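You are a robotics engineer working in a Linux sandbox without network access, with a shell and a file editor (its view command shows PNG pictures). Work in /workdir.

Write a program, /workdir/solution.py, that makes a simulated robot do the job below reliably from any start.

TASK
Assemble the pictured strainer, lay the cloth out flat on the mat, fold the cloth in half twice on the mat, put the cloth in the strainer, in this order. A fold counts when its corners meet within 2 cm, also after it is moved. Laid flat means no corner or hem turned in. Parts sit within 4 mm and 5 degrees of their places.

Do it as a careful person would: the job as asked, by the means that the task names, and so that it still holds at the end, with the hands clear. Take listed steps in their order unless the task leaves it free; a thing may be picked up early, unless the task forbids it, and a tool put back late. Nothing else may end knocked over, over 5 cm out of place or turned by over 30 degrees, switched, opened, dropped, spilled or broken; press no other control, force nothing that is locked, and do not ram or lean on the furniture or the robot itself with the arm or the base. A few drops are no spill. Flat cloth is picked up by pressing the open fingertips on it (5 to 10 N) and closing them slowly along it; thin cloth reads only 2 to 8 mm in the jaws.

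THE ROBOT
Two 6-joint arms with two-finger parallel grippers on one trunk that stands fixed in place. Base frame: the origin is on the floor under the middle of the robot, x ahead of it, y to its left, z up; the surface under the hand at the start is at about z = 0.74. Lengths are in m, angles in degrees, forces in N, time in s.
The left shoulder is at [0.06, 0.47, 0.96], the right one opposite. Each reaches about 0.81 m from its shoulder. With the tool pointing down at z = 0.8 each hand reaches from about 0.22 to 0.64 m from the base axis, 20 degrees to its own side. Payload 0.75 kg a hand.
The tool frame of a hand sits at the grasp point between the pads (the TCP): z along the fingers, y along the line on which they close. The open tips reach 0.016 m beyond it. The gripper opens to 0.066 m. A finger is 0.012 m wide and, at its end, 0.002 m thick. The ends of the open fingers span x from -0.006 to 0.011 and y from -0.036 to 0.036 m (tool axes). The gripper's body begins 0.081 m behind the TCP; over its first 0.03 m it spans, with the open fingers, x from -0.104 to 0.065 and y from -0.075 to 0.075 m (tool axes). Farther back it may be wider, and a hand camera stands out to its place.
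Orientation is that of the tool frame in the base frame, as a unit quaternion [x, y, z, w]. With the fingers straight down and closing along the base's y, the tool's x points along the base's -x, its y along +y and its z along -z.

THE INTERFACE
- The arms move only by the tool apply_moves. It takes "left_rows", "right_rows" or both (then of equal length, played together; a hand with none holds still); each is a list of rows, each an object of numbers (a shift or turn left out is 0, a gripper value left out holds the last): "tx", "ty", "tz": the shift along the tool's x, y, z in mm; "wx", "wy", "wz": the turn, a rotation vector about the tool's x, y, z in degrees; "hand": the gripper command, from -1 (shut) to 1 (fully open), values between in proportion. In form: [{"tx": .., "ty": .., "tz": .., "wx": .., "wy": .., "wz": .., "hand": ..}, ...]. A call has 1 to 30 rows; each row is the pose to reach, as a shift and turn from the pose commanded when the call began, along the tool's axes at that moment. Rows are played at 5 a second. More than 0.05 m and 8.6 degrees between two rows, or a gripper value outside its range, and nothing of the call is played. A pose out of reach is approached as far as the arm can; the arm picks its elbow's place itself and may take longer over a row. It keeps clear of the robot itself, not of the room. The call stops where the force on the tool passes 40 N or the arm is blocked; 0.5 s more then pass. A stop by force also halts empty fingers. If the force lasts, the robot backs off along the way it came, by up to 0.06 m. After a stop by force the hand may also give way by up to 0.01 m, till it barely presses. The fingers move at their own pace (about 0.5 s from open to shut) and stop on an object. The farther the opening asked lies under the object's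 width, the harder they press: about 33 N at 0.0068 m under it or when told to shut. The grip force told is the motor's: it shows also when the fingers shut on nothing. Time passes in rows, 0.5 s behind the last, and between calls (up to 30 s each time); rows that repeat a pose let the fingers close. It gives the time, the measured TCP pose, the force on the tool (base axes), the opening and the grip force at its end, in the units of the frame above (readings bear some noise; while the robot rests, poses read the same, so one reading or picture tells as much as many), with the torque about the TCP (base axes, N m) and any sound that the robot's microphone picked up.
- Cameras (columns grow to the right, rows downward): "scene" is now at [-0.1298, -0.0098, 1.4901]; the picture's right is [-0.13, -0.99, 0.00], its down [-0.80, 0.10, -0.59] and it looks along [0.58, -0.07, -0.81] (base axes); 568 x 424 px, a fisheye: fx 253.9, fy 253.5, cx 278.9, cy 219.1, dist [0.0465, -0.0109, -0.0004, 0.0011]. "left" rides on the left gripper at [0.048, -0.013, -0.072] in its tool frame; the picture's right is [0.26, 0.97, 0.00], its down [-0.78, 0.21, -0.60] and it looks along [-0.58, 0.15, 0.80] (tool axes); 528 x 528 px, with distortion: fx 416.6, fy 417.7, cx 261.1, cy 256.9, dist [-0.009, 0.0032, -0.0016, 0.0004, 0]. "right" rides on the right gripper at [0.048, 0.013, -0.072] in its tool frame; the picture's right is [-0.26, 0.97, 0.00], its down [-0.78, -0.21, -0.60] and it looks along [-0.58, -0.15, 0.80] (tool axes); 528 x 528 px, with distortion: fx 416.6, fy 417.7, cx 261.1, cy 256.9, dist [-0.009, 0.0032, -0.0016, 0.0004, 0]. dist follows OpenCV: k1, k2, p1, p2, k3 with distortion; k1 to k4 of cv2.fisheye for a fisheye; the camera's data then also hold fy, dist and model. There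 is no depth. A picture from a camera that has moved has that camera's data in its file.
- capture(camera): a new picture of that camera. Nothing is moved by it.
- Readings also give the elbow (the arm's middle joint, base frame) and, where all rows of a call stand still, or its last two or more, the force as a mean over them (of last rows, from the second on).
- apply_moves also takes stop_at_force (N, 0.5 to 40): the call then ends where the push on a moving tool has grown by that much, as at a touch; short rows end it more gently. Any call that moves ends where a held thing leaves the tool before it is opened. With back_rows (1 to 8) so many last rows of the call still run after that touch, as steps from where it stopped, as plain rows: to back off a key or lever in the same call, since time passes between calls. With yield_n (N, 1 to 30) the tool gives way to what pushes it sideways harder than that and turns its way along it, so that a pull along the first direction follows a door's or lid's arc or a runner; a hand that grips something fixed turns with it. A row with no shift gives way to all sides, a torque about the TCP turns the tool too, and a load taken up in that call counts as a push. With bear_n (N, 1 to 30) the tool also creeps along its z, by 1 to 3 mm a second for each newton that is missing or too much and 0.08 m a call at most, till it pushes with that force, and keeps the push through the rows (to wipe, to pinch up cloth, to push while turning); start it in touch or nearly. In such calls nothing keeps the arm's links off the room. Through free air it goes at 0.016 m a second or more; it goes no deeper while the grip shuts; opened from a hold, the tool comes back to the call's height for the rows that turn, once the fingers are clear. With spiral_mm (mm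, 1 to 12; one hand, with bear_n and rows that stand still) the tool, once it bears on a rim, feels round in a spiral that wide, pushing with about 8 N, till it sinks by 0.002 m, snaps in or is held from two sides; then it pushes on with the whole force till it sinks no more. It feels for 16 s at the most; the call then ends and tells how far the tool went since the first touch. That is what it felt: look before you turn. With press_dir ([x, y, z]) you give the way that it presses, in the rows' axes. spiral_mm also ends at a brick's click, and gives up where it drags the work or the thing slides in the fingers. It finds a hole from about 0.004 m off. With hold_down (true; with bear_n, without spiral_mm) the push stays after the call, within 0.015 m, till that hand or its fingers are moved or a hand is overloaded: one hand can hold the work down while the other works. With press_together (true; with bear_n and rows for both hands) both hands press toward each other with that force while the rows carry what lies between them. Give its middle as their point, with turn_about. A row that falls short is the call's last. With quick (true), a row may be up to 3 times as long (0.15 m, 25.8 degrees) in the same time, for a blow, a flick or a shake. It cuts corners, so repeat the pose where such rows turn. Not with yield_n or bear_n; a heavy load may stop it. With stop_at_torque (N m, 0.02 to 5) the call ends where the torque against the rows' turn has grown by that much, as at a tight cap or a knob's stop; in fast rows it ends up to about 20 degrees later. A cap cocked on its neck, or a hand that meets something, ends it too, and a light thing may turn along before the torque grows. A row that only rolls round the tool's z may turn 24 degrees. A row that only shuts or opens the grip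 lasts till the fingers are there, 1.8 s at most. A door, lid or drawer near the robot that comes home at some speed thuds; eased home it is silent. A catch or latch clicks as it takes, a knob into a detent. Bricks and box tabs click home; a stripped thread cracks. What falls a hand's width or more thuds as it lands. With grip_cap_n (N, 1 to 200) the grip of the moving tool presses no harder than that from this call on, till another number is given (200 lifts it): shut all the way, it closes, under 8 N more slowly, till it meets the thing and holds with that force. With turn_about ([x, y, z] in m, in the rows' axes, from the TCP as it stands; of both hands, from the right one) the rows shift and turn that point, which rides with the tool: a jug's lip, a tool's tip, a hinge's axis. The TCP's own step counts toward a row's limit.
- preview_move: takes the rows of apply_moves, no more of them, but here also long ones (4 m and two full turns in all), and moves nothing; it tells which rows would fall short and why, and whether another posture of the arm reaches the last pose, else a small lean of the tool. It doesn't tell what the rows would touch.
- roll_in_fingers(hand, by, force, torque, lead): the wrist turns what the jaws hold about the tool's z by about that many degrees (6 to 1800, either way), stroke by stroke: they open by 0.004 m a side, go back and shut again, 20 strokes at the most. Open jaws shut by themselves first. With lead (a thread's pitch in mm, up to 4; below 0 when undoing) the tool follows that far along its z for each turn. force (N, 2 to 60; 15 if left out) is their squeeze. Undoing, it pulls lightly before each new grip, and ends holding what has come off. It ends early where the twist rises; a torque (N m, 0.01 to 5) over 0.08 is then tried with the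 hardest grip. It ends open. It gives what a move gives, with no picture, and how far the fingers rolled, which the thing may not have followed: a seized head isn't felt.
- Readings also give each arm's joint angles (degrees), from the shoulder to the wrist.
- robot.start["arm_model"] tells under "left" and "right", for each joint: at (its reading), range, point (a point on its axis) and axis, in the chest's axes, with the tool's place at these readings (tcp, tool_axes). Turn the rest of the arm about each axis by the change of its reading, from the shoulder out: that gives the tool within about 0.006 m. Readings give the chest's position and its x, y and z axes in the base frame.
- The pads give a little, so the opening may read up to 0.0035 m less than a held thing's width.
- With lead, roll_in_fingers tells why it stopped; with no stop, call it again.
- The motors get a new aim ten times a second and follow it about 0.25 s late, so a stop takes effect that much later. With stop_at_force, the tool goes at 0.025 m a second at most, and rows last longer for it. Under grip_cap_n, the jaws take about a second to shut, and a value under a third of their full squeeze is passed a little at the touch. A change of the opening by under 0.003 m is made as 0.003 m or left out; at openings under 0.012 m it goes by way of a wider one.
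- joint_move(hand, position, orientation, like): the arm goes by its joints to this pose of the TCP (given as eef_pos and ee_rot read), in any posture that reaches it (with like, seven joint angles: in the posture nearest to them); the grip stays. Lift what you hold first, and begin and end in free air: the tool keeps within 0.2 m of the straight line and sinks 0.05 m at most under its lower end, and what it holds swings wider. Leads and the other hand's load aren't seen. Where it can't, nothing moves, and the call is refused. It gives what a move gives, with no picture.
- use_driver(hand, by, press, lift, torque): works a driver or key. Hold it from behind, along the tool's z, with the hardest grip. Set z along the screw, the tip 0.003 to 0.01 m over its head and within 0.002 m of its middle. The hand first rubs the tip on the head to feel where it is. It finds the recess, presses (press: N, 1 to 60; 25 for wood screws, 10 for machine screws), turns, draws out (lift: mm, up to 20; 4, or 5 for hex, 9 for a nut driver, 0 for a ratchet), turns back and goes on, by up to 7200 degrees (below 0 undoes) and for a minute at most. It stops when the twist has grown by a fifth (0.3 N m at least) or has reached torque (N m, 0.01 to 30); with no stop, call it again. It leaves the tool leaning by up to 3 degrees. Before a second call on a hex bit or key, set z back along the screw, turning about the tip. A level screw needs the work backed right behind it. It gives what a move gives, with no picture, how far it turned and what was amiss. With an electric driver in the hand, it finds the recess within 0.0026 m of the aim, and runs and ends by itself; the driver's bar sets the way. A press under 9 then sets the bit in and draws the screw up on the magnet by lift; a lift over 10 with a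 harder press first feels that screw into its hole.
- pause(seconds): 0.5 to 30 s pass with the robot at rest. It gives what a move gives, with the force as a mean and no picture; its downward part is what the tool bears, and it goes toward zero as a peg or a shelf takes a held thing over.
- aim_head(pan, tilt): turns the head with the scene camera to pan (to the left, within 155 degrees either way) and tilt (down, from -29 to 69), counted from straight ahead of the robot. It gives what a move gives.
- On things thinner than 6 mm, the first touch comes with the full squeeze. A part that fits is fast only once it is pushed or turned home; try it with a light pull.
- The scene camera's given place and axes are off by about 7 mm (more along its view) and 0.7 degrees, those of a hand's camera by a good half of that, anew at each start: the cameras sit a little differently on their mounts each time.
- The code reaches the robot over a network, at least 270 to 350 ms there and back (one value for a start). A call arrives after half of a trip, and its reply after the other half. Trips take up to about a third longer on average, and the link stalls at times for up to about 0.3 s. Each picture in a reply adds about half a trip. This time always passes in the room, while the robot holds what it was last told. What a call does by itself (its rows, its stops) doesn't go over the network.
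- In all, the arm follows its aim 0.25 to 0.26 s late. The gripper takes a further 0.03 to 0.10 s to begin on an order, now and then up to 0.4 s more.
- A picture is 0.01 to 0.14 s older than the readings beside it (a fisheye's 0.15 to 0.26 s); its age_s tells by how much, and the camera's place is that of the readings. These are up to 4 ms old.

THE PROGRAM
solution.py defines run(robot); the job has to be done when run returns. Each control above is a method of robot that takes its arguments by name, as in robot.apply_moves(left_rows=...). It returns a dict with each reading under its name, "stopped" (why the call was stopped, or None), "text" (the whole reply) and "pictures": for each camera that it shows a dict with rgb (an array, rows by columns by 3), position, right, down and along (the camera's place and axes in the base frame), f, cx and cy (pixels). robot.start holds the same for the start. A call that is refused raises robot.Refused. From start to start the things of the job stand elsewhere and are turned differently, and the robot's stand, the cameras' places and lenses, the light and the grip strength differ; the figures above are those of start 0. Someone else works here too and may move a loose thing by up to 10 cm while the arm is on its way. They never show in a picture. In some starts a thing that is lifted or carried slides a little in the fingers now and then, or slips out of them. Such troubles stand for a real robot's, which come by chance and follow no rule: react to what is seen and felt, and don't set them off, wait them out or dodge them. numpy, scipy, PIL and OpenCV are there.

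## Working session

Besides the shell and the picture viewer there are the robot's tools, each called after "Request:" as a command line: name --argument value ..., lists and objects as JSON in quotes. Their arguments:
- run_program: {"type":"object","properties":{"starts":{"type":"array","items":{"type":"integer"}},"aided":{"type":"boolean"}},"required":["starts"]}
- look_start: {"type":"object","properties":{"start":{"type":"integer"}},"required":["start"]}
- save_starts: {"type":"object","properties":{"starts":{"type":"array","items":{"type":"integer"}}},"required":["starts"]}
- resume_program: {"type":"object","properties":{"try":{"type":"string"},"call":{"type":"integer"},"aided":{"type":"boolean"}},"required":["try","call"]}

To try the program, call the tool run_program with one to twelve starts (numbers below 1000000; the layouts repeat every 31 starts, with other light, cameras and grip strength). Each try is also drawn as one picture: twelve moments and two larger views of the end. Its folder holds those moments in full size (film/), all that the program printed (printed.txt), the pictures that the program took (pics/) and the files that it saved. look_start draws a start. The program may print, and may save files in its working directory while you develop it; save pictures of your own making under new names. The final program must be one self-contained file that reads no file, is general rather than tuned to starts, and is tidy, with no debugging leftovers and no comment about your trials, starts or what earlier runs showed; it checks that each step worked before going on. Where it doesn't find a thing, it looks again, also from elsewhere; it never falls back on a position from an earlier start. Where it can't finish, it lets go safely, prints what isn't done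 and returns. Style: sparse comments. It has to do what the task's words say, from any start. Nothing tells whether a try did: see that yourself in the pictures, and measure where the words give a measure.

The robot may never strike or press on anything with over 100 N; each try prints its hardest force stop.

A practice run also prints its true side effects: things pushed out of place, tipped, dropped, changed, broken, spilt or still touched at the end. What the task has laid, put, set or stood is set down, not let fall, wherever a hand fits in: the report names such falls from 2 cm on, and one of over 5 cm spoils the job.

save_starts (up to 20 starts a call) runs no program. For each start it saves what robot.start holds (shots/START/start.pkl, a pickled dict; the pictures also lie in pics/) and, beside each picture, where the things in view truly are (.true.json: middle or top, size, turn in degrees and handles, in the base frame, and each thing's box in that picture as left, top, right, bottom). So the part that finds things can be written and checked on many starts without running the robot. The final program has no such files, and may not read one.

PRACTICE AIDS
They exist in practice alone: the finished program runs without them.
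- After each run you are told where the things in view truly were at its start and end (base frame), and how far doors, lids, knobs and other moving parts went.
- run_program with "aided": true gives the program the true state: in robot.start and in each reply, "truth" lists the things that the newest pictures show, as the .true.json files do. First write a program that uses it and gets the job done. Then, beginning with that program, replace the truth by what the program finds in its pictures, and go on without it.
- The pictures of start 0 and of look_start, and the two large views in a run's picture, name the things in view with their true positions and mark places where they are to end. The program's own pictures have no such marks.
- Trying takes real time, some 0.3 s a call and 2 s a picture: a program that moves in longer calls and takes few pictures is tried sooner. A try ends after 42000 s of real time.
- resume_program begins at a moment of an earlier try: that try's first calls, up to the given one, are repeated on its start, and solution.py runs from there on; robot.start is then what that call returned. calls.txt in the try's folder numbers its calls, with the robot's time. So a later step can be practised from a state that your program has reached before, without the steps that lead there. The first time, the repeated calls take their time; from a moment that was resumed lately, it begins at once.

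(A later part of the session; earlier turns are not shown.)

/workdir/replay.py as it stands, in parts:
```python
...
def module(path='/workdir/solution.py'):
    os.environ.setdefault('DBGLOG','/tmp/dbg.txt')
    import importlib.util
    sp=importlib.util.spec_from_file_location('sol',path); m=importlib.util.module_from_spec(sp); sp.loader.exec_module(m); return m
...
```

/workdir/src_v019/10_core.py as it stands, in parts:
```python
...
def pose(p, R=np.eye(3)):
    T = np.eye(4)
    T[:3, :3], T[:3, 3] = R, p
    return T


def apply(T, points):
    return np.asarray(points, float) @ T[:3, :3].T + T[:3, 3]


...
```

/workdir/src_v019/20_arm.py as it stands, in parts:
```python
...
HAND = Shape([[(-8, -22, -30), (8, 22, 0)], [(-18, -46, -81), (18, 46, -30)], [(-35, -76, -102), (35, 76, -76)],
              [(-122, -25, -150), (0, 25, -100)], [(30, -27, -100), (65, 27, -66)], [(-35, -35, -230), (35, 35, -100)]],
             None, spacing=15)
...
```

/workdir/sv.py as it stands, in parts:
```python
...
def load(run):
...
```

View /workdir/v/a.png

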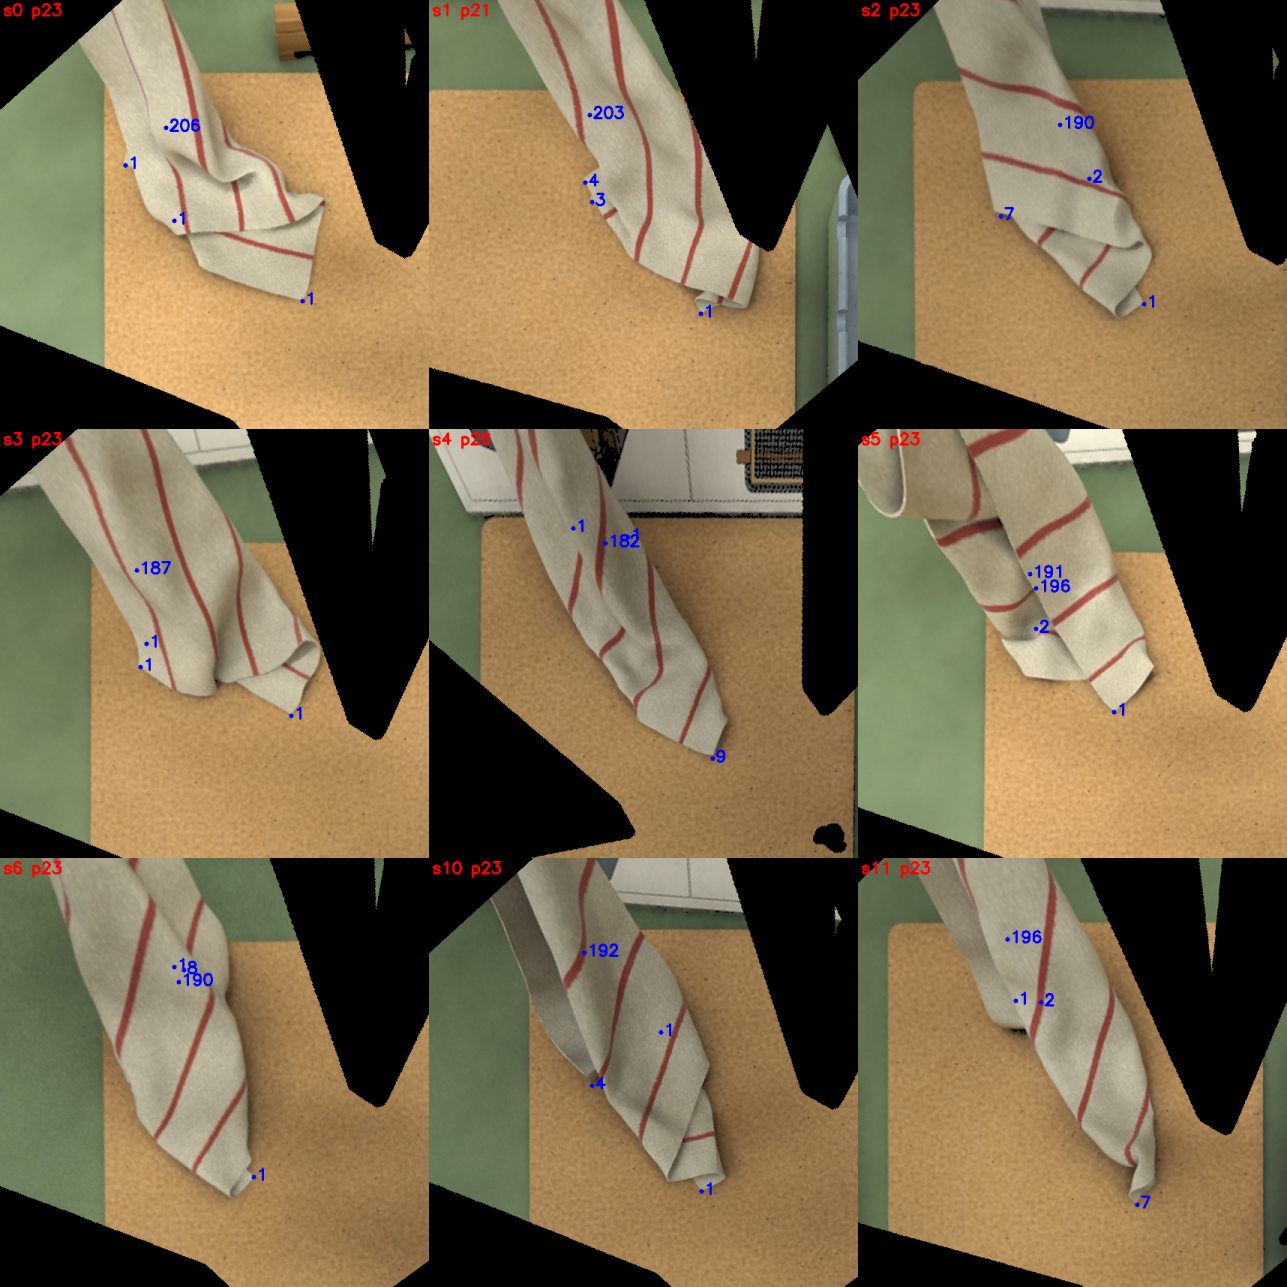

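```bash
cd /workdir && awk '/^\[15[5-9] |^\[1[6-9][0-9] |^\[2[0-9][0-9] |^\[3[0-2][0-9] /' runs/020_start2/dbg.txt | grep -vE "pressed|\] hem " | cut -c1-200; grep -h -A3 "NO WAY" runs/020_start*/dbg.txt | grep -c TROUBLE; grep -h STOPPED runs/020_start*/dbg.txt | cut -d']' -f2 | sed -E 's/row [0-9]+//' | cut -c1-170 | sort | uniq -c
```

```text
[155 323s p37] STATE open 0.31 top 0.79 [[402, -38, 1], [561, 12, 1], [572, 37, 44], [583, -3, 1]] sides [167  51  60 184]
[155 323s p37] CORNER left [0.5833 0.0487 0.745 ] 2.3821 off 1 0.8183
[161 337s p37] pinched [('left', 0.0022, array([-0.1,  1.3,  2.2]))] [42]
[163 345s p37] hanging open 0.16 top 1.141 [[302, -139, 149], [322, -76, 42], [253, -127, 152], [267, -122, 388]] sides [126 140 236 242]
[163 345s p37] back 0.9116
[166 355s p38] kite open 0.26 top 0.951 [[555, 7, 12], [469, -5, 6], [546, -33, 1], [594, 55, 201]] sides [ 88  82 224 199]
[166 355s p38] tip [0.4744 0.0519 0.745 ] off 6 0.0884 103.7782 4.366
[166 355s p38] tip [0.4744 0.0519 0.745 ] off 6 0.1037 103.7782 inf
[174 374s p38] pinched [('right', 0.0086, array([-2.6,  1.4,  4.5]))] [32]
[176 378s p38] stretching 0.2221 0.1947 [2.2, 2.5]
[176 378s p38] stretched 0.2021 0.1947 [2.2, 2.5]
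[176 378s p38] taut open 0.12 top 1.025 [[502, -49, 247], [508, -78, 12], [576, 135, 38], [485, 134, 268]] sides [237 225 247 185]
[179 388s p38] STOPPED left hand out of reach, approached as far as the arm can: row 25 (row 25: the arm would meet the robot's body; short by 0.018 m and 0.0 degrees)
[179 388s p38] STEP corner False [2.2, 2.5]
[181 391s p38] opened open 0.78 top 0.791 [[356, -65, 20], [547, -97, 7], [557, 172, 11], [323, 130, 29]] sides [194 269 238 198]
[191 404s p42] STATE open 0.89 top 0.767 [[290, -88, 23], [547, -97, 8], [557, 172, 11], [301, 137, 13]] sides [258 269 258 225]
[191 404s p42] flat? 0.9416 [260.9 279.6 274.2] [242.7] 0.0211 [32, 15, 4, 4] [-0.0137  0.0586  0.001 ] 0.5881
[191 404s p42] HEM 1 4
[198 439s p42] pinched [('left', 0.0018, array([-2.9, -2.2,  1.5])), ('right', 0.0022, array([-0.2, -2.3,  1.9]))] [40, 40]
[201 445s p42] curtain open 0.1 top 1.034 [[573, -150, 28], [592, -153, 268], [586, 115, 287], [565, 93, 20]] sides [241 269 269 243]
[201 445s p42] [1.4, 1.8]
[202 452s p42] laid open 0.83 top 0.766 [[530, -164, 3], [342, -155, 8], [335, 117, 17], [562, 97, 1]] sides [188 272 229 263]
[202 452s p42] [('left', 23, array([-0.7,  0.2,  0.1])), ('right', 28, array([ 0. ,  1.1, -0.3]))] [1.4, 1.8]
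[203 453s p42] opened open 0.88 top 0.765 [[530, -164, 3], [333, -157, 18], [323, 113, 14], [562, 97, 1]] sides [198 270 240 263]
[204 456s p42] STEP hem True [16.2, 16.2]
[208 460s p44] STATE open 0.89 top 0.765 [[530, -164, 3], [318, -157, 13], [320, 114, 5], [562, 97, 1]] sides [212 271 243 263]
[208 460s p44] flat? 0.9703 [271.9 247.1 279.3] [262.5] 0.0062 [2, 2, 29, 22] [ 0.0065 -0.0096  0.001 ] -3.8384
[215 476s p44] ironed[2] open 0.92 top 0.765 [[483, -117, 2], [277, -111, 13], [278, 161, 4], [533, 127, 1]] sides [206 272 258 249]
[221 493s p44] ironed[1] open 0.92 top 0.764 [[482, -118, 2], [273, -109, 13], [278, 161, 4], [533, 127, 1]] sides [210 270 258 250]
[228 510s p44] ironed[3] open 0.93 top 0.764 [[519, -85, 3], [314, -96, 13], [305, 175, 5], [562, 161, 1]] sides [205 271 258 250]
[231 514s p46] SMOOTHED open 0.93 top 0.764 [[519, -85, 3], [314, -96, 13], [305, 175, 5], [562, 161, 1]] sides [205 271 258 250]
[231 514s p46] flat? 0.9912 [273.4 246.7 271.7] [285.9] 0.0141 [1, 3, 32, 20] [-0.0003  0.0603  0.001 ] 0.3398
[231 514s p46] HEM 0 5
[238 536s p46] pinched [('left', 0.0018, array([-1.6,  0.4,  1.3])), ('right', 0.0018, array([1.7, 0.8, 1.5]))] [32, 32]
[241 543s p46] curtain open 0.11 top 1.047 [[544, -148, 65], [580, -149, 280], [584, 119, 300], [572, 83, 43]] sides [218 269 260 234]
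[241 543s p46] [1.4, 1.8]
[242 550s p46] laid open 0.9 top 0.764 [[555, -178, 1], [320, -149, 1], [326, 119, 15], [560, 82, 1]] sides [237 269 237 260]
[242 550s p46] [('left', 28, array([-0.6, -1.1,  0.5])), ('right', 24, array([-1. ,  0.6,  0.3]))] [1.4, 1.8]
[243 552s p46] opened open 0.93 top 0.764 [[555, -178, 1], [318, -146, 1], [318, 115, 20], [560, 82, 1]] sides [239 262 245 260]
[244 554s p46] STEP hem True [12.2, 12.2]
[248 558s p48] STATE open 0.96 top 0.757 [[555, -178, 1], [301, -147, 1], [309, 117, 6], [560, 82, 1]] sides [256 264 254 260]
[248 558s p48] flat? 1.0155 [272.3 262.4 277.9] [275.6] 0.0133 [1, 9, 1, 18] [-0.0055 -0.0099  0.001 ] -4.8517
[255 575s p48] ironed[2] open 0.97 top 0.755 [[517, -132, 1], [260, -105, -3], [265, 163, 3], [520, 125, 1]] sides [258 268 258 257]
[261 592s p48] ironed[1] open 0.96 top 0.754 [[517, -132, 1], [260, -105, -3], [265, 163, 3], [520, 125, 1]] sides [258 268 258 257]
[268 609s p48] ironed[3] open 0.96 top 0.754 [[517, -132, 1], [260, -105, -3], [265, 163, 3], [518, 123, 1]] sides [258 268 257 255]
[274 616s p52] SMOOTHED open 0.96 top 0.754 [[517, -132, 1], [260, -105, -3], [265, 163, 3], [518, 123, 1]] sides [258 268 257 255]
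[274 616s p52] flat? 1.0115 [276.2 263.1 270.4] [277.3] 0.0114 [1, 6, 2, 11] [-0.0462  0.0326  0.001 ] -6.2713
[274 616s p52] HEM 1 5
[283 660s p52] pinched [('left', 0.0029, array([-1.3,  3.4,  3. ])), ('right', 0.0032, array([-0. , -0. ,  1.9]))] [40, 40]
[286 668s p52] curtain open 0.12 top 1.041 [[598, 111, 277], [588, -146, 274], [593, -141, 37], [573, 110, 70]] sides [257 237 254 209]
[286 668s p52] [2.5, 2.9]
[287 674s p52] laid open 0.78 top 0.771 [[349, 114, 9], [340, -146, 13], [552, -150, 1], [522, 108, 15]] sides [260 212 260 173]
[287 674s p52] [('left', 24, array([0.4, 0.7, 0.3])), ('right', 35, array([-0.9,  0.8,  1.8]))] [2.5, 2.9]
[288 676s p52] opened open 0.8 top 0.77 [[348, 107, 8], [338, -147, 15], [552, -150, 1], [521, 108, 15]] sides [254 215 260 173]
[289 678s p52] STEP hem True [12.2, 11.9]
[296 687s p56] STATE open 0.88 top 0.764 [[282, 98, 14], [264, -168, 15], [493, -186, -2], [491, 75, 15]] sides [267 230 262 210]
[296 687s p56] flat? 0.9381 [271.5 248.2 276.1] [249.4] 0.0092 [16, 13, 1, 13] [-0.0596 -0.0256  0.001 ] -3.7858
[303 704s p56] ironed[0] open 0.91 top 0.759 [[216, 127, -23], [220, -136, -33], [472, -161, 1], [471, 98, 15]] sides [263 256 259 259]
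[310 721s p56] ironed[1] open 0.87 top 0.759 [[223, 121, -39], [225, -144, -46], [463, -169, 1], [464, 92, 15]] sides [265 244 261 248]
[318 738s p56] ironed[3] open 0.98 top 0.759 [[233, 147, 6], [227, -121, 6], [496, -136, 1], [495, 123, 15]] sides [268 270 259 263]
[325 747s p60] SMOOTHED open 0.98 top 0.759 [[233, 147, 6], [227, -121, 6], [496, -136, 1], [495, 123, 15]] sides [268 270 259 263]
[325 747s p60] flat? 1.1962 [ 245.9  853.2 1074.8] [328.5] 0.7089 [66, 75, 727, 89] [-0.0987 -0.1075  0.001 ] -53.0363
[325 747s p60] FLAT open 0.98 top 0.759 [[233, 147, 6], [227, -121, 6], [496, -136, 1], [495, 123, 15]] sides [268 270 259 263]
[325 747s p60] TROUBLE the hands do not reach across the cloth
13
      1  STOPPED left hand out of reach, approached as far as the arm can:  (row 11: the arm would meet the other arm; short by 0.02 m and 2.0 degrees)
      1  STOPPED left hand out of reach, approached as far as the arm can:  (row 11: the arm would meet the other arm; short by 0.02 m and 3.0 degrees)
      1  STOPPED left hand out of reach, approached as far as the arm can:  (row 11: the arm would meet the other arm; short by 0.022 m and 3.0 degrees)
      1  STOPPED left hand out of reach, approached as far as the arm can:  (row 11: the arm would meet the other arm; short by 0.025 m and 3.0 degrees)
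      6  STOPPED left hand out of reach, approached as far as the arm can:  (row 13: the arm would meet the other arm; short by 0.004 m and 1.0 degrees)
      1  STOPPED left hand out of reach, approached as far as the arm can:  (row 13: the arm would meet the other arm; short by 0.007 m and 1.0 degrees)
      2  STOPPED left hand out of reach, approached as far as the arm can:  (row 13: the arm would meet the other arm; short by 0.009 m and 1.0 degrees)
      3  STOPPED left hand out of reach, approached as far as the arm can:  (row 13: the arm would meet the other arm; short by 0.01 m and 1.0 degrees)
      1  STOPPED left hand out of reach, approached as far as the arm can:  (row 13: the arm would meet the other arm; short by 0.014 m and 2.0 degrees)
      1  STOPPED left hand out of reach, approached as far as the arm can:  (row 13: the arm would meet the other arm; short by 0.015 m and 2.0 degrees)
      1  STOPPED left hand out of reach, approached as far as the arm can:  (row 13: the arm would meet the other arm; short by 0.016 m and 2.0 degrees)
      2  STOPPED left hand out of reach, approached as far as the arm can:  (row 13: the arm would meet the other arm; short by 0.023 m and 3.0 degrees)
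      1  STOPPED left hand out of reach, approached as far as the arm can:  (row 14: the arm would meet the other arm; short by 0.004 m and 1.0 degrees)
      1  STOPPED left hand out of reach, approached as far as the arm can:  (row 14: the arm would meet the other arm; short by 0.005 m and 1.0 degrees)
      1  STOPPED left hand out of reach, approached as far as the arm can:  (row 14: the arm would meet the other arm; short by 0.006 m and 1.0 degrees)
      1  STOPPED left hand out of reach, approached as far as the arm can:  (row 14: the arm would meet the other arm; short by 0.007 m and 2.0 degrees)
      1  STOPPED left hand out of reach, approached as far as the arm can:  (row 14: the arm would meet the other arm; short by 0.01 m and 3.0 degrees)
      1  STOPPED left hand out of reach, approached as far as the arm can:  (row 14: the arm would meet the other arm; short by 0.017 m and 5.0 degrees)
      1  STOPPED left hand out of reach, approached as far as the arm can:  (row 14: the arm would meet the other arm; short by 0.019 m and 5.0 degrees)
      1  STOPPED left hand out of reach, approached as far as the arm can:  (row 14: the arm would meet the other arm; short by 0.02 m and 3.0 degrees)
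      2  STOPPED left hand out of reach, approached as far as the arm can:  (row 14: the arm would meet the other arm; short by 0.02 m and 6.0 degrees)
      2  STOPPED left hand out of reach, approached as far as the arm can:  (row 14: the arm would meet the other arm; short by 0.022 m and 3.0 degrees)
      1  STOPPED left hand out of reach, approached as far as the arm can:  (row 14: the arm would meet the other arm; short by 0.025 m and 3.0 degrees)
      1  STOPPED left hand out of reach, approached as far as the arm can:  (row 14: the arm would meet the other arm; short by 0.026 m and 3.0 degrees)
      1  STOPPED left hand out of reach, approached as far as the arm can:  (row 14: the arm would meet the other arm; short by 0.027 m and 3.0 degrees)
      1  STOPPED left hand out of reach, approached as far as the arm can:  (row 15: the arm would meet the other arm; short by 0.01 m and 1.0 degrees)
      2  STOPPED left hand out of reach, approached as far as the arm can:  (row 15: the arm would meet the other arm; short by 0.013 m and 2.0 degrees)
      2  STOPPED left hand out of reach, approached as far as the arm can:  (row 15: the arm would meet the other arm; short by 0.014 m and 2.0 degrees)
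      2  STOPPED left hand out of reach, approached as far as the arm can:  (row 15: the arm would meet the other arm; short by 0.016 m and 2.0 degrees)
      1  STOPPED left hand out of reach, approached as far as the arm can:  (row 15: the arm would meet the other arm; short by 0.019 m and 3.0 degrees)
      1  STOPPED left hand out of reach, approached as far as the arm can:  (row 15: the arm would meet the other arm; short by 0.02 m and 3.0 degrees)
      1  STOPPED left hand out of reach, approached as far as the arm can:  (row 15: the arm would meet the other arm; short by 0.022 m and 3.0 degrees)
      2  STOPPED left hand out of reach, approached as far as the arm can:  (row 15: the arm would meet the other arm; short by 0.022 m and 6.0 degrees)
      1  STOPPED left hand out of reach, approached as far as the arm can:  (row 15: the arm would meet the other arm; short by 0.023 m and 3.0 degrees)
      1  STOPPED left hand out of reach, approached as far as the arm can:  (row 15: the arm would meet the other arm; short by 0.024 m and 7.0 degrees)
      1  STOPPED left hand out of reach, approached as far as the arm can:  (row 15: the arm would meet the other arm; short by 0.027 m and 4.0 degrees)
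      1  STOPPED left hand out of reach, approached as far as the arm can:  (row 16: the arm would meet the other arm; short by 0.006 m and 2.0 degrees)
      1  STOPPED left hand out of reach, approached as far as the arm can:  (row 16: the arm would meet the other arm; short by 0.007 m and 2.0 degrees)
      1  STOPPED left hand out of reach, approached as far as the arm can:  (row 16: the arm would meet the other arm; short by 0.01 m and 3.0 degrees)
      1  STOPPED left hand out of reach, approached as far as the arm can:  (row 16: the arm would meet the other arm; short by 0.013 m and 4.0 degrees)
      2  STOPPED left hand out of reach, approached as far as the arm can:  (row 16: the arm would meet the other arm; short by 0.014 m and 4.0 degrees)
      1  STOPPED left hand out of reach, approached as far as the arm can:  (row 16: the arm would meet the other arm; short by 0.017 m and 5.0 degrees)
      1  STOPPED left hand out of reach, approached as far as the arm can:  (row 16: the arm would meet the other arm; short by 0.018 m and 5.0 degrees)
      1  STOPPED left hand out of reach, approached as far as the arm can:  (row 16: the arm would meet the other arm; short by 0.021 m and 3.0 degrees)
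      1  STOPPED left hand out of reach, approached as far as the arm can:  (row 16: the arm would meet the other arm; short by 0.022 m and 3.0 degrees)
      1  STOPPED left hand out of reach, approached as far as the arm can:  (row 16: the arm would meet the other arm; short by 0.022 m and 6.0 degrees)
      1  STOPPED left hand out of reach, approached as far as the arm can:  (row 16: the arm would meet the other arm; short by 0.023 m and 3.0 degrees)
      2  STOPPED left hand out of reach, approached as far as the arm can:  (row 16: the arm would meet the other arm; short by 0.024 m and 3.0 degrees)
      2  STOPPED left hand out of reach, approached as far as the arm can:  (row 16: the arm would meet the other arm; short by 0.025 m and 3.0 degrees)
      1  STOPPED left hand out of reach, approached as far as the arm can:  (row 16: the arm would meet the other arm; short by 0.027 m and 3.0 degrees)
      1  STOPPED left hand out of reach, approached as far as the arm can:  (row 16: the arm would meet the other arm; short by 0.027 m and 4.0 degrees)
      1  STOPPED left hand out of reach, approached as far as the arm can:  (row 17: the arm would meet the other arm; short by 0.004 m and 1.0 degrees)
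      4  STOPPED left hand out of reach, approached as far as the arm can:  (row 17: the arm would meet the other arm; short by 0.006 m and 2.0 degrees)
      2  STOPPED left hand out of reach, approached as far as the arm can:  (row 17: the arm would meet the other arm; short by 0.007 m and 2.0 degrees)
      1  STOPPED left hand out of reach, approached as far as the arm can:  (row 17: the arm would meet the other arm; short by 0.011 m and 3.0 degrees)
      2  STOPPED left hand out of reach, approached as far as the arm can:  (row 17: the arm would meet the other arm; short by 0.012 m and 3.0 degrees)
< truncated lines 122-127 >
...left hand out of reach, approached as far as the arm can:  (row 17: the arm would meet the other arm; short by 0.022 m and 7.0 degrees)
      1  STOPPED left hand out of reach, approached as far as the arm can:  (row 17: the arm would meet the other arm; short by 0.022 m and 8.0 degrees)
      1  STOPPED left hand out of reach, approached as far as the arm can:  (row 17: the arm would meet the other arm; short by 0.024 m and 6.0 degrees)
      1  STOPPED left hand out of reach, approached as far as the arm can:  (row 17: the arm would meet the other arm; short by 0.024 m and 7.0 degrees)
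      1  STOPPED left hand out of reach, approached as far as the arm can:  (row 18: the arm would meet the other arm; short by 0.004 m and 1.0 degrees)
      1  STOPPED left hand out of reach, approached as far as the arm can:  (row 18: the arm would meet the other arm; short by 0.012 m and 4.0 degrees)
      1  STOPPED left hand out of reach, approached as far as the arm can:  (row 18: the arm would meet the other arm; short by 0.026 m and 8.0 degrees)
      1  STOPPED left hand out of reach, approached as far as the arm can:  (row 19: the arm would meet the other arm; short by 0.006 m and 2.0 degrees)
      2  STOPPED left hand out of reach, approached as far as the arm can:  (row 19: the arm would meet the other arm; short by 0.007 m and 2.0 degrees)
      1  STOPPED left hand out of reach, approached as far as the arm can:  (row 19: the arm would meet the other arm; short by 0.008 m and 2.0 degrees)
      1  STOPPED left hand out of reach, approached as far as the arm can:  (row 19: the arm would meet the other arm; short by 0.009 m and 3.0 degrees)
      1  STOPPED left hand out of reach, approached as far as the arm can:  (row 19: the arm would meet the other arm; short by 0.01 m and 3.0 degrees)
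      3  STOPPED left hand out of reach, approached as far as the arm can:  (row 19: the arm would meet the other arm; short by 0.012 m and 3.0 degrees)
      1  STOPPED left hand out of reach, approached as far as the arm can:  (row 19: the arm would meet the other arm; short by 0.013 m and 4.0 degrees)
      1  STOPPED left hand out of reach, approached as far as the arm can:  (row 19: the arm would meet the other arm; short by 0.014 m and 4.0 degrees)
      1  STOPPED left hand out of reach, approached as far as the arm can:  (row 19: the arm would meet the other arm; short by 0.015 m and 5.0 degrees)
      1  STOPPED left hand out of reach, approached as far as the arm can:  (row 19: the arm would meet the other arm; short by 0.017 m and 6.0 degrees)
      1  STOPPED left hand out of reach, approached as far as the arm can:  (row 1: the arm would meet the other arm; short by 0.0 m and 4.0 degrees)
      3  STOPPED left hand out of reach, approached as far as the arm can:  (row 1: the arm would meet the other arm; short by 0.001 m and 3.0 degrees)
      5  STOPPED left hand out of reach, approached as far as the arm can:  (row 1: the arm would meet the other arm; short by 0.001 m and 4.0 degrees)
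      1  STOPPED left hand out of reach, approached as far as the arm can:  (row 1: the arm would meet the other arm; short by 0.002 m and 4.0 degrees)
      1  STOPPED left hand out of reach, approached as far as the arm can:  (row 1: the arm would meet the other arm; short by 0.003 m and 1.0 degrees)
      2  STOPPED left hand out of reach, approached as far as the arm can:  (row 1: the arm would meet the other arm; short by 0.003 m and 2.0 degrees)
      1  STOPPED left hand out of reach, approached as far as the arm can:  (row 1: the arm would meet the other arm; short by 0.003 m and 5.0 degrees)
      2  STOPPED left hand out of reach, approached as far as the arm can:  (row 1: the arm would meet the other arm; short by 0.004 m and 0.0 degrees)
      1  STOPPED left hand out of reach, approached as far as the arm can:  (row 1: the arm would meet the other arm; short by 0.004 m and 1.0 degrees)
      1  STOPPED left hand out of reach, approached as far as the arm can:  (row 1: the arm would meet the other arm; short by 0.005 m and 2.0 degrees)
      1  STOPPED left hand out of reach, approached as far as the arm can:  (row 1: the arm would meet the other arm; short by 0.008 m and 0.0 degrees)
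      1  STOPPED left hand out of reach, approached as far as the arm can:  (row 1: the arm would meet the other arm; short by 0.011 m and 2.0 degrees)
      1  STOPPED left hand out of reach, approached as far as the arm can:  (row 1: the arm would meet the other arm; short by 0.024 m and 2.0 degrees)
      1  STOPPED left hand out of reach, approached as far as the arm can:  (row 20: the arm would meet the other arm; short by 0.023 m and 6.0 degrees)
      1  STOPPED left hand out of reach, approached as far as the arm can:  (row 20: the arm would meet the other arm; short by 0.025 m and 7.0 degrees)
      1  STOPPED left hand out of reach, approached as far as the arm can:  (row 20: the arm would meet the other arm; short by 0.026 m and 7.0 degrees)
      1  STOPPED left hand out of reach, approached as far as the arm can:  (row 25: the arm would meet the robot's body; short by 0.005 m and 0.0 degrees)
      1  STOPPED left hand out of reach, approached as far as the arm can:  (row 25: the arm would meet the robot's body; short by 0.018 m and 0.0 degrees)
      1  STOPPED left hand out of reach, approached as far as the arm can:  (row 2: the arm would meet the other arm; short by 0.0 m and 4.0 degrees)
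      1  STOPPED left hand out of reach, approached as far as the arm can:  (row 2: the arm would meet the other arm; short by 0.001 m and 3.0 degrees)
      1  STOPPED left hand out of reach, approached as far as the arm can:  (row 2: the arm would meet the other arm; short by 0.002 m and 3.0 degrees)
      1  STOPPED left hand out of reach, approached as far as the arm can:  (row 2: the arm would meet the other arm; short by 0.002 m and 4.0 degrees)
      1  STOPPED left hand out of reach, approached as far as the arm can:  (row 2: the arm would meet the other arm; short by 0.003 m and 3.0 degrees)
      3  STOPPED left hand out of reach, approached as far as the arm can:  (row 2: the arm would meet the other arm; short by 0.004 m and 0.0 degrees)
      2  STOPPED left hand out of reach, approached as far as the arm can:  (row 2: the arm would meet the other arm; short by 0.006 m and 0.0 degrees)
      3  STOPPED left hand out of reach, approached as far as the arm can:  (row 2: the arm would meet the other arm; short by 0.007 m and 0.0 degrees)
      3  STOPPED left hand out of reach, approached as far as the arm can:  (row 2: the arm would meet the other arm; short by 0.008 m and 0.0 degrees)
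      5  STOPPED left hand out of reach, approached as far as the arm can:  (row 2: the arm would meet the other arm; short by 0.009 m and 0.0 degrees)
      2  STOPPED left hand out of reach, approached as far as the arm can:  (row 2: the arm would meet the other arm; short by 0.009 m and 1.0 degrees)
      4  STOPPED left hand out of reach, approached as far as the arm can:  (row 2: the arm would meet the other arm; short by 0.01 m and 0.0 degrees)
      2  STOPPED left hand out of reach, approached as far as the arm can:  (row 2: the arm would meet the other arm; short by 0.01 m and 1.0 degrees)
      2  STOPPED left hand out of reach, approached as far as the arm can:  (row 2: the arm would meet the other arm; short by 0.011 m and 0.0 degrees)
      5  STOPPED left hand out of reach, approached as far as the arm can:  (row 2: the arm would meet the other arm; short by 0.012 m and 0.0 degrees)
      2  STOPPED left hand out of reach, approached as far as the arm can:  (row 2: the arm would meet the other arm; short by 0.012 m and 1.0 degrees)
      8  STOPPED left hand out of reach, approached as far as the arm can:  (row 2: the arm would meet the other arm; short by 0.013 m and 0.0 degrees)
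      1  STOPPED left hand out of reach, approached as far as the arm can:  (row 2: the arm would meet the other arm; short by 0.013 m and 1.0 degrees)
      1  STOPPED left hand out of reach, approached as far as the arm can:  (row 2: the arm would meet the other arm; short by 0.013 m and 2.0 degrees)
      5  STOPPED left hand out of reach, approached as far as the arm can:  (row 2: the arm would meet the other arm; short by 0.014 m and 0.0 degrees)
      2  STOPPED left hand out of reach, approached as far as the arm can:  (row 2: the arm would meet the other arm; short by 0.014 m and 1.0 degrees)
      1  STOPPED left hand out of reach, approached as far as the arm can:  (row 2: the arm would meet the other arm; short by 0.014 m and 2.0 degrees)
      3  STOPPED left hand out of reach, approached as far as the arm can:  (row 2: the arm would meet the other arm; short by 0.015 m and 0.0 degrees)
      1  STOPPED left hand out of reach, approached as far as the arm can:  (row 2: the arm would meet the other arm; short by 0.015 m and 2.0 degrees)
      2  STOPPED left hand out of reach, approached as far as the arm can:  (row 2: the arm would meet the other arm; short by 0.016 m and 0.0 degrees)
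      2  STOPPED left hand out of reach, approached as far as the arm can:  (row 2: the arm would meet the other arm; short by 0.016 m and 1.0 degrees)
      2  STOPPED left hand out of reach, approached as far as the arm can:  (row 2: the arm would meet the other arm; short by 0.016 m and 2.0 degrees)
      1  STOPPED left hand out of reach, approached as far as the arm can:  (row 2: the arm would meet the other arm; short by 0.017 m and 0.0 degrees)
      2  STOPPED left hand out of reach, approached as far as the arm can:  (row 2: the arm would meet the other arm; short by 0.017 m and 1.0 degrees)
      1  STOPPED left hand out of reach, approached as far as the arm can:  (row 2: the arm would meet the other arm; short by 0.017 m and 2.0 degrees)
      1  STOPPED left hand out of reach, approached as far as the arm can:  (row 2: the arm would meet the other arm; short by 0.017 m and 3.0 degrees)
      1  STOPPED left hand out of reach, approached as far as the arm can:  (row 2: the arm would meet the other arm; short by 0.018 m and 1.0 degrees)
      1  STOPPED left hand out of reach, approached as far as the arm can:  (row 2: the arm would meet the other arm; short by 0.019 m and 0.0 degrees)
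      1  STOPPED left hand out of reach, approached as far as the arm can:  (row 2: the arm would meet the other arm; short by 0.02 m and 1.0 degrees)
      1  STOPPED left hand out of reach, approached as far as the arm can:  (row 3: the arm would meet the other arm; short by 0.001 m and 3.0 degrees)
      1  STOPPED left hand out of reach, approached as far as the arm can:  (row 3: the arm would meet the other arm; short by 0.001 m and 4.0 degrees)
      1  STOPPED left hand out of reach, approached as far as the arm can:  (row 3: the arm would meet the other arm; short by 0.002 m and 3.0 degrees)
      1  STOPPED left hand out of reach, approached as far as the arm can:  (row 3: the arm would meet the other arm; short by 0.004 m and 0.0 degrees)
      1  STOPPED left hand out of reach, approached as far as the arm can:  (row 3: the arm would meet the other arm; short by 0.007 m and 0.0 degrees)
      5  STOPPED left hand out of reach, approached as far as the arm can:  (row 3: the arm would meet the other arm; short by 0.008 m and 0.0 degrees)
      1  STOPPED left hand out of reach, approached as far as the arm can:  (row 3: the arm would meet the other arm; short by 0.011 m and 0.0 degrees)
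      2  STOPPED left hand out of reach, approached as far as the arm can:  (row 3: the arm would meet the other arm; short by 0.012 m and 0.0 degrees)
      3  STOPPED left hand out of reach, approached as far as the arm can:  (row 3: the arm would meet the other arm; short by 0.013 m and 0.0 degrees)
      1  STOPPED left hand out of reach, approached as far as the arm can:  (row 3: the arm would meet the other arm; short by 0.016 m and 0.0 degrees)
      2  STOPPED left hand out of reach, approached as far as the arm can:  (row 3: the arm would meet the other arm; short by 0.017 m and 0.0 degrees)
      2  STOPPED left hand out of reach, approached as far as the arm can:  (row 3: the arm would meet the other arm; short by 0.018 m and 0.0 degrees)
      1  STOPPED left hand out of reach, approached as far as the arm can:  (row 3: the arm would meet the other arm; short by 0.021 m and 0.0 degrees)
      1  STOPPED left hand out of reach, approached as far as the arm can:  (row 3: the arm would meet the other arm; short by 0.026 m and 1.0 degrees)
      1  STOPPED left hand out of reach, approached as far as the arm can:  (row 3: the arm would meet the other arm; short by 0.027 m and 1.0 degrees)
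      1  STOPPED left hand out of reach, approached as far as the arm can:  (row 4: the arm would meet the other arm; short by 0.007 m and 0.0 degrees)
      1  STOPPED left hand out of reach, approached as far as the arm can:  (row 4: the arm would meet the other arm; short by 0.009 m and 0.0 degrees)
      1  STOPPED left hand out of reach, approached as far as the arm can:  (row 4: the arm would meet the other arm; short by 0.015 m and 0.0 degrees)
      1  STOPPED left hand out of reach, approached as far as the arm can:  (row 4: the arm would meet the other arm; short by 0.021 m and 1.0 degrees)
      1  STOPPED left hand out of reach, approached as far as the arm can:  (row 4: the arm would meet the other arm; short by 0.022 m and 1.0 degrees)
      1  STOPPED left hand out of reach, approached as far as the arm can:  (row 4: the arm would meet the other arm; short by 0.023 m and 1.0 degrees)
      1  STOPPED left hand out of reach, approached as far as the arm can:  (row 4: the arm would meet the other arm; short by 0.025 m and 1.0 degrees)
      1  STOPPED left hand out of reach, approached as far as the arm can:  (row 5: the arm would meet the other arm; short by 0.025 m and 1.0 degrees)
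      1  STOPPED right hand out of reach, approached as far as the arm can:  (row 4: the arm would meet the robot's body; short by 0.026 m and 0.0 degrees)
      8  STOPPED stopped in  (left hand): the arm was blocked (arm near the other arm); the commanded pose is now the measured one
     10  STOPPED stopped in  (left hand): the arm was blocked (hand on the other arm); the commanded pose is now the measured one
      1  STOPPED stopped in  (left hand): the force on the tool passed its limit at 41 N (the readings are from after the stop); the commanded pose is now the measured one
      1  STOPPED stopped in  (left hand): the force on the tool passed its limit at 51 N (the readings are from after the stop); the commanded pose is now the measured one
      3  STOPPED stopped in  (left hand): the held thing left the tool; the commanded pose is now the measured one
```

```bash
cd /workdir && cat snap.py replay.py sv.py | head -90; cat > an18.py <<'E'
import replay,pickle,glob,numpy as np
m=replay.module(); from scipy.spatial.transform import Rotation as Ro
ok=[]
for d in sorted(glob.glob('runs/01[6-9]_start*')+glob.glob('runs/020_start*')):
    try: start,calls,notes=pickle.load(open(d+'/log.pkl','rb'))
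    except Exception: continue
    for c in calls:
        r=c[2]
        if isinstance(r,str): continue
        for a in('left','right'):
            if a+'_eef_pos' not in r: continue
            T=m.pose(r[a+'_eef_pos'],Ro.from_quat(r[a+'_ee_rot']).as_matrix()); P=m.apply(T,m.HAND.points); p=P[np.argmin(P[:,0])]
            hit=any("robot's body" in l and a in l[:12] for l in r['text'].splitlines())
            if hit: print(d[5:],a,'tip',T[:3,3].round(3),'x',T[:3,0].round(1),'z',T[:3,2].round(1),'nearest',p.round(3),'elbow',np.round(r[a+'_elbow'],2),[l[-45:] for l in r['text'].splitlines() if "robot's body" in l][0])
            elif abs(p[1])<0.3 and p[2]<1.15: ok.append((*p,*T[:3,3]))
ok=np.array(ok); print(np.unique(ok[np.argsort(ok[:,0])[:40]].round(2),axis=0))
E
python3 an18.py
```

```text
"""snap.py RUN...: stores the calibration of a try in state/ for resumed experiments"""
import sys,pickle,os,numpy as np,replay
os.environ['DBGLOG']='/dev/null'
for run in sys.argv[1:]:
    m=replay.module(f'/workdir/runs/{run}/solution.py'); fake=replay.Fake('/workdir/runs/'+run)
    rig=m.Rig(m.Recorder(fake)); mat=m.calibrate(rig); sieve=m.assemble(rig,mat)
    key=tuple([c for c in fake.calls if not isinstance(c[2],str) and 'scene' in c[2]['pictures']][-1][2]['pictures']['scene']['position'])
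    st=dict(arms={a.name:a.__dict__ for a in rig.arms},scene=(rig.scene_error,rig.scene_balance),mat=mat,sieve=sieve,truth=m.DBG['truth'],start=int(run.split('start')[1]))
    pickle.dump((key,st),open(f"state/{st['start']}.pkl",'wb')); print(run,key,fake.i)
"""replay.py RUN_DIR [draw]: runs solution.py on the logged replies of a try"""
import sys,os,pickle,glob,cv2,numpy as np,runpy,shutil
class End(BaseException): pass
class Fake:
    class Refused(Exception): pass
    def __init__(s,d):
        s.start,s.calls,s.notes=pickle.load(open(d+'/log.pkl','rb')); s.i=0
        s.pics=[f for f in sorted(glob.glob(d+'/pics/*.png'),key=lambda f:int(os.path.basename(f).split('_')[0])) if not os.path.basename(f).startswith('000_')]
        n=sum(len(c[2]['pictures']) for c in s.calls if not isinstance(c[2],str)); s.pics=s.pics[len(s.pics)-n:]; s.k=0
    def __getattr__(s,name):
        def call(**k):
            if s.i>=len(s.calls) or s.calls[s.i][0]!=name: raise End(f'replay ends at call {s.i}')
            r=s.calls[s.i][2]; s.i+=1
            if isinstance(r,str): raise s.Refused(r)
            r=dict(r); r['pictures']={c:dict(p) for c,p in r['pictures'].items()}
            for c,p in r['pictures'].items():
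                assert c in s.pics[s.k]; p['rgb']=cv2.imread(s.pics[s.k])[...,::-1].copy(); s.k+=1
            return r
        return call
def module(path='/workdir/solution.py'):
    os.environ.setdefault('DBGLOG','/tmp/dbg.txt')
    import importlib.util
    sp=importlib.util.spec_from_file_location('sol',path); m=importlib.util.module_from_spec(sp); sp.loader.exec_module(m); return m
if __name__=='__main__':
    if len(sys.argv)>2:
        shutil.rmtree('/workdir/draw',ignore_errors=True); os.makedirs('/workdir/draw'); os.environ['DRAW']='/workdir/draw'
    try: module().run(Fake(sys.argv[1]))
    except End as e: print(e)
"""Offline access to the Sights of a run: sights(run) -> list of (pic index, views, centre, true corners)"""
import replay,pickle,numpy as np,cv2,sys,os
from pv import pics
m=replay.module()
def load(run):
    start,calls,notes=pickle.load(open(f'/workdir/runs/{run}/log.pkl','rb'))
    P=pics(run); metas=[(c,p) for call in calls if not isinstance(call[2],str) for c,p in call[2]['pictures'].items()]
    N={k['index']:k for t,n,k in notes if t=='view'}
    def raw(i):
        p=dict(metas[i-1][1]); p['rgb']=cv2.imread(P[i-1])[...,::-1].copy(); return p
    cache=f'/workdir/runs/{run}/cal.pkl'
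    for t,n,k in notes:
        if t=='cal': pickle.dump((k['mat'],k['cams'],k['true_mat']),open(cache,'wb'))
    if not os.path.exists(cache):
        dbg=m.dbg; m.dbg=lambda *a:None; m.DBG['pics']=0
        rec=m.Recorder(replay.Fake('/workdir/runs/'+run)); rig=m.Rig(rec); mat=m.calibrate(rig); m.dbg=dbg
        pickle.dump((mat,{a.name:(a.balance,a.fingers) for a in rig.arms}|{'scene':(rig.scene_balance,None)},np.array(m.truth('mat')[0]['top']) if m.truth('mat') else None),open(cache,'wb'))
    mat,cams,true_mat=pickle.load(open(cache,'rb'))
    def get(i):
        v=m.View(raw(i),*cams[metas[i-1][0]]); v.T=N[i]['T']; v.index=i; v.name=metas[i-1][0]; return v
    out=[]
    for t,n,k in notes:
        if t=='sight':
            c=m.apply(mat,np.array(k['cloth'][0]['own_corners'])-true_mat) if k['cloth'] else None
            out.append((k['views'][-1] if k['views'] else 0,k['views'],k['centre'],c))
    return mat,get,out
def mosaic(views,plan):
    best=np.zeros(plan.shape); im=np.zeros(plan.shape+(3,),np.float32)
    for v in views:
        rgb,dark,seen=plan.map(v,v.rgb,v.dark); q=seen*(dark<0.5)*(v.eye[2]-plan.z)/m.norm(plan.points-v.eye)**2
        if not best.any(): q=q*10
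        im[q>best]=rgb[q>best]; best=np.maximum(best,q)
    return np.ascontiguousarray(np.uint8(np.clip(im,0,255))[...,::-1])
def draw(views,centre,c,label,half=0.22,extra=None):
    plan=m.Plan(m.at(centre,m.MAT_TOP),half,half,0.001); im=mosaic(views,plan)
    pt=lambda p:tuple(int(x) for x in np.round(plan.cell(p))[::-1])
    if extra: extra(im,pt)
    im=np.ascontiguousarray(im[::-1,::-1]); pt2=lambda p:tuple(plan.shape[0]-1-x for x in pt(p))
    if c is not None:
        for k,p in enumerate(c): cv2.circle(im,pt2(p),3,(255,0,0),-1); cv2.putText(im,str(k),tuple(np.add(pt2(p),4)),0,0.5,(255,0,0),2)
    cv2.putText(im,label,(4,20),0,0.7,(0,0,255),2); return im
if __name__=='__main__':
    from mont import mont
    ims=[]
    for spec in sys.argv[3:]:
        run,idx=spec.split(':'); mat,get,S=load(run)
        for k in (range(len(S)) if idx=='*' else map(int,idx.split(','))):
            if k<len(S):
                i,vs,centre,c=S[k]; ims.append(draw([get(j) for j in vs],centre if c is None else (c.max(0)+c.min(0))/2,c,f'{run[4:].replace("start","s")} #{k} p{i}'))
    mont(ims,'/workdir/v/a.png',int(sys.argv[1]),float(sys.argv[2]))
019_start11 right tip [ 0.322 -0.038  0.784] x [ 0.9 -0.1  0.5] z [ 0.5  0.  -0.9] nearest [ 0.145 -0.053  0.861] elbow [ 0.15 -0.25  1.16] bot's body; short by 0.012 m and 1.0 degrees)
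019_start2 left tip [0.308 0.116 0.798] x [ 0.9 -0.   0.4] z [ 0.4 -0.3 -0.9] nearest [0.136 0.145 0.882] elbow [0.14 0.32 1.22] bot's body; short by 0.003 m and 0.0 degrees)
019_start2 right tip [0.311 0.028 0.784] x [ 0.9 -0.   0.4] z [ 0.4 -0.  -0.9] nearest [0.14  0.02  0.876] elbow [ 0.15 -0.21  1.11] bot's body; short by 0.005 m and 1.0 degrees)
019_start4 right tip [ 0.312 -0.068  0.779] x [ 0.9 -0.2  0.3] z [ 0.3  0.2 -0.9] nearest [ 0.146 -0.097  0.876] elbow [ 0.16 -0.29  1.19] bot's body; short by 0.013 m and 0.0 degrees)
019_start6 right tip [ 0.318 -0.135  0.78 ] x [ 0.9 -0.   0.4] z [ 0.4  0.2 -0.9] nearest [ 0.149 -0.142  0.875] elbow [ 0.15 -0.32  1.21] bot's body; short by 0.014 m and 0.0 degrees)
020_start2 left tip [0.308 0.174 0.798] x [0.8 0.4 0.4] z [ 0.5 -0.  -0.9] nearest [0.132 0.147 0.876] elbow [0.13 0.33 1.22] bot's body; short by 0.018 m and 0.0 degrees)
020_start4 right tip [ 0.215 -0.089  0.82 ] x [-0.3 -0.9 -0. ] z [-0.   0.1 -1. ] nearest [ 0.135 -0.101  0.901] elbow [ 0.13 -0.31  1.21] bot's body; short by 0.026 m and 0.0 degrees)
020_start6 left tip [0.312 0.14  0.787] x [0.8 0.5 0.4] z [ 0.4  0.  -0.9] nearest [0.145 0.096 0.863] elbow [0.14 0.3  1.2 ] bot's body; short by 0.005 m and 0.0 degrees)
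[[-0.11 -0.02  1.06 -0.02 -0.03  0.98]
 [-0.03 -0.04  1.14  0.04 -0.07  1.06]
 [ 0.05 -0.24  1.12  0.13 -0.23  1.04]
 [ 0.05 -0.13  1.    0.15 -0.17  0.93]
 [ 0.05 -0.13  1.01  0.15 -0.17  0.93]
 [ 0.05 -0.13  1.01  0.15 -0.17  0.94]
 [ 0.05 -0.13  1.02  0.15 -0.17  0.94]
 [ 0.05 -0.12  1.01  0.15 -0.15  0.94]]
```

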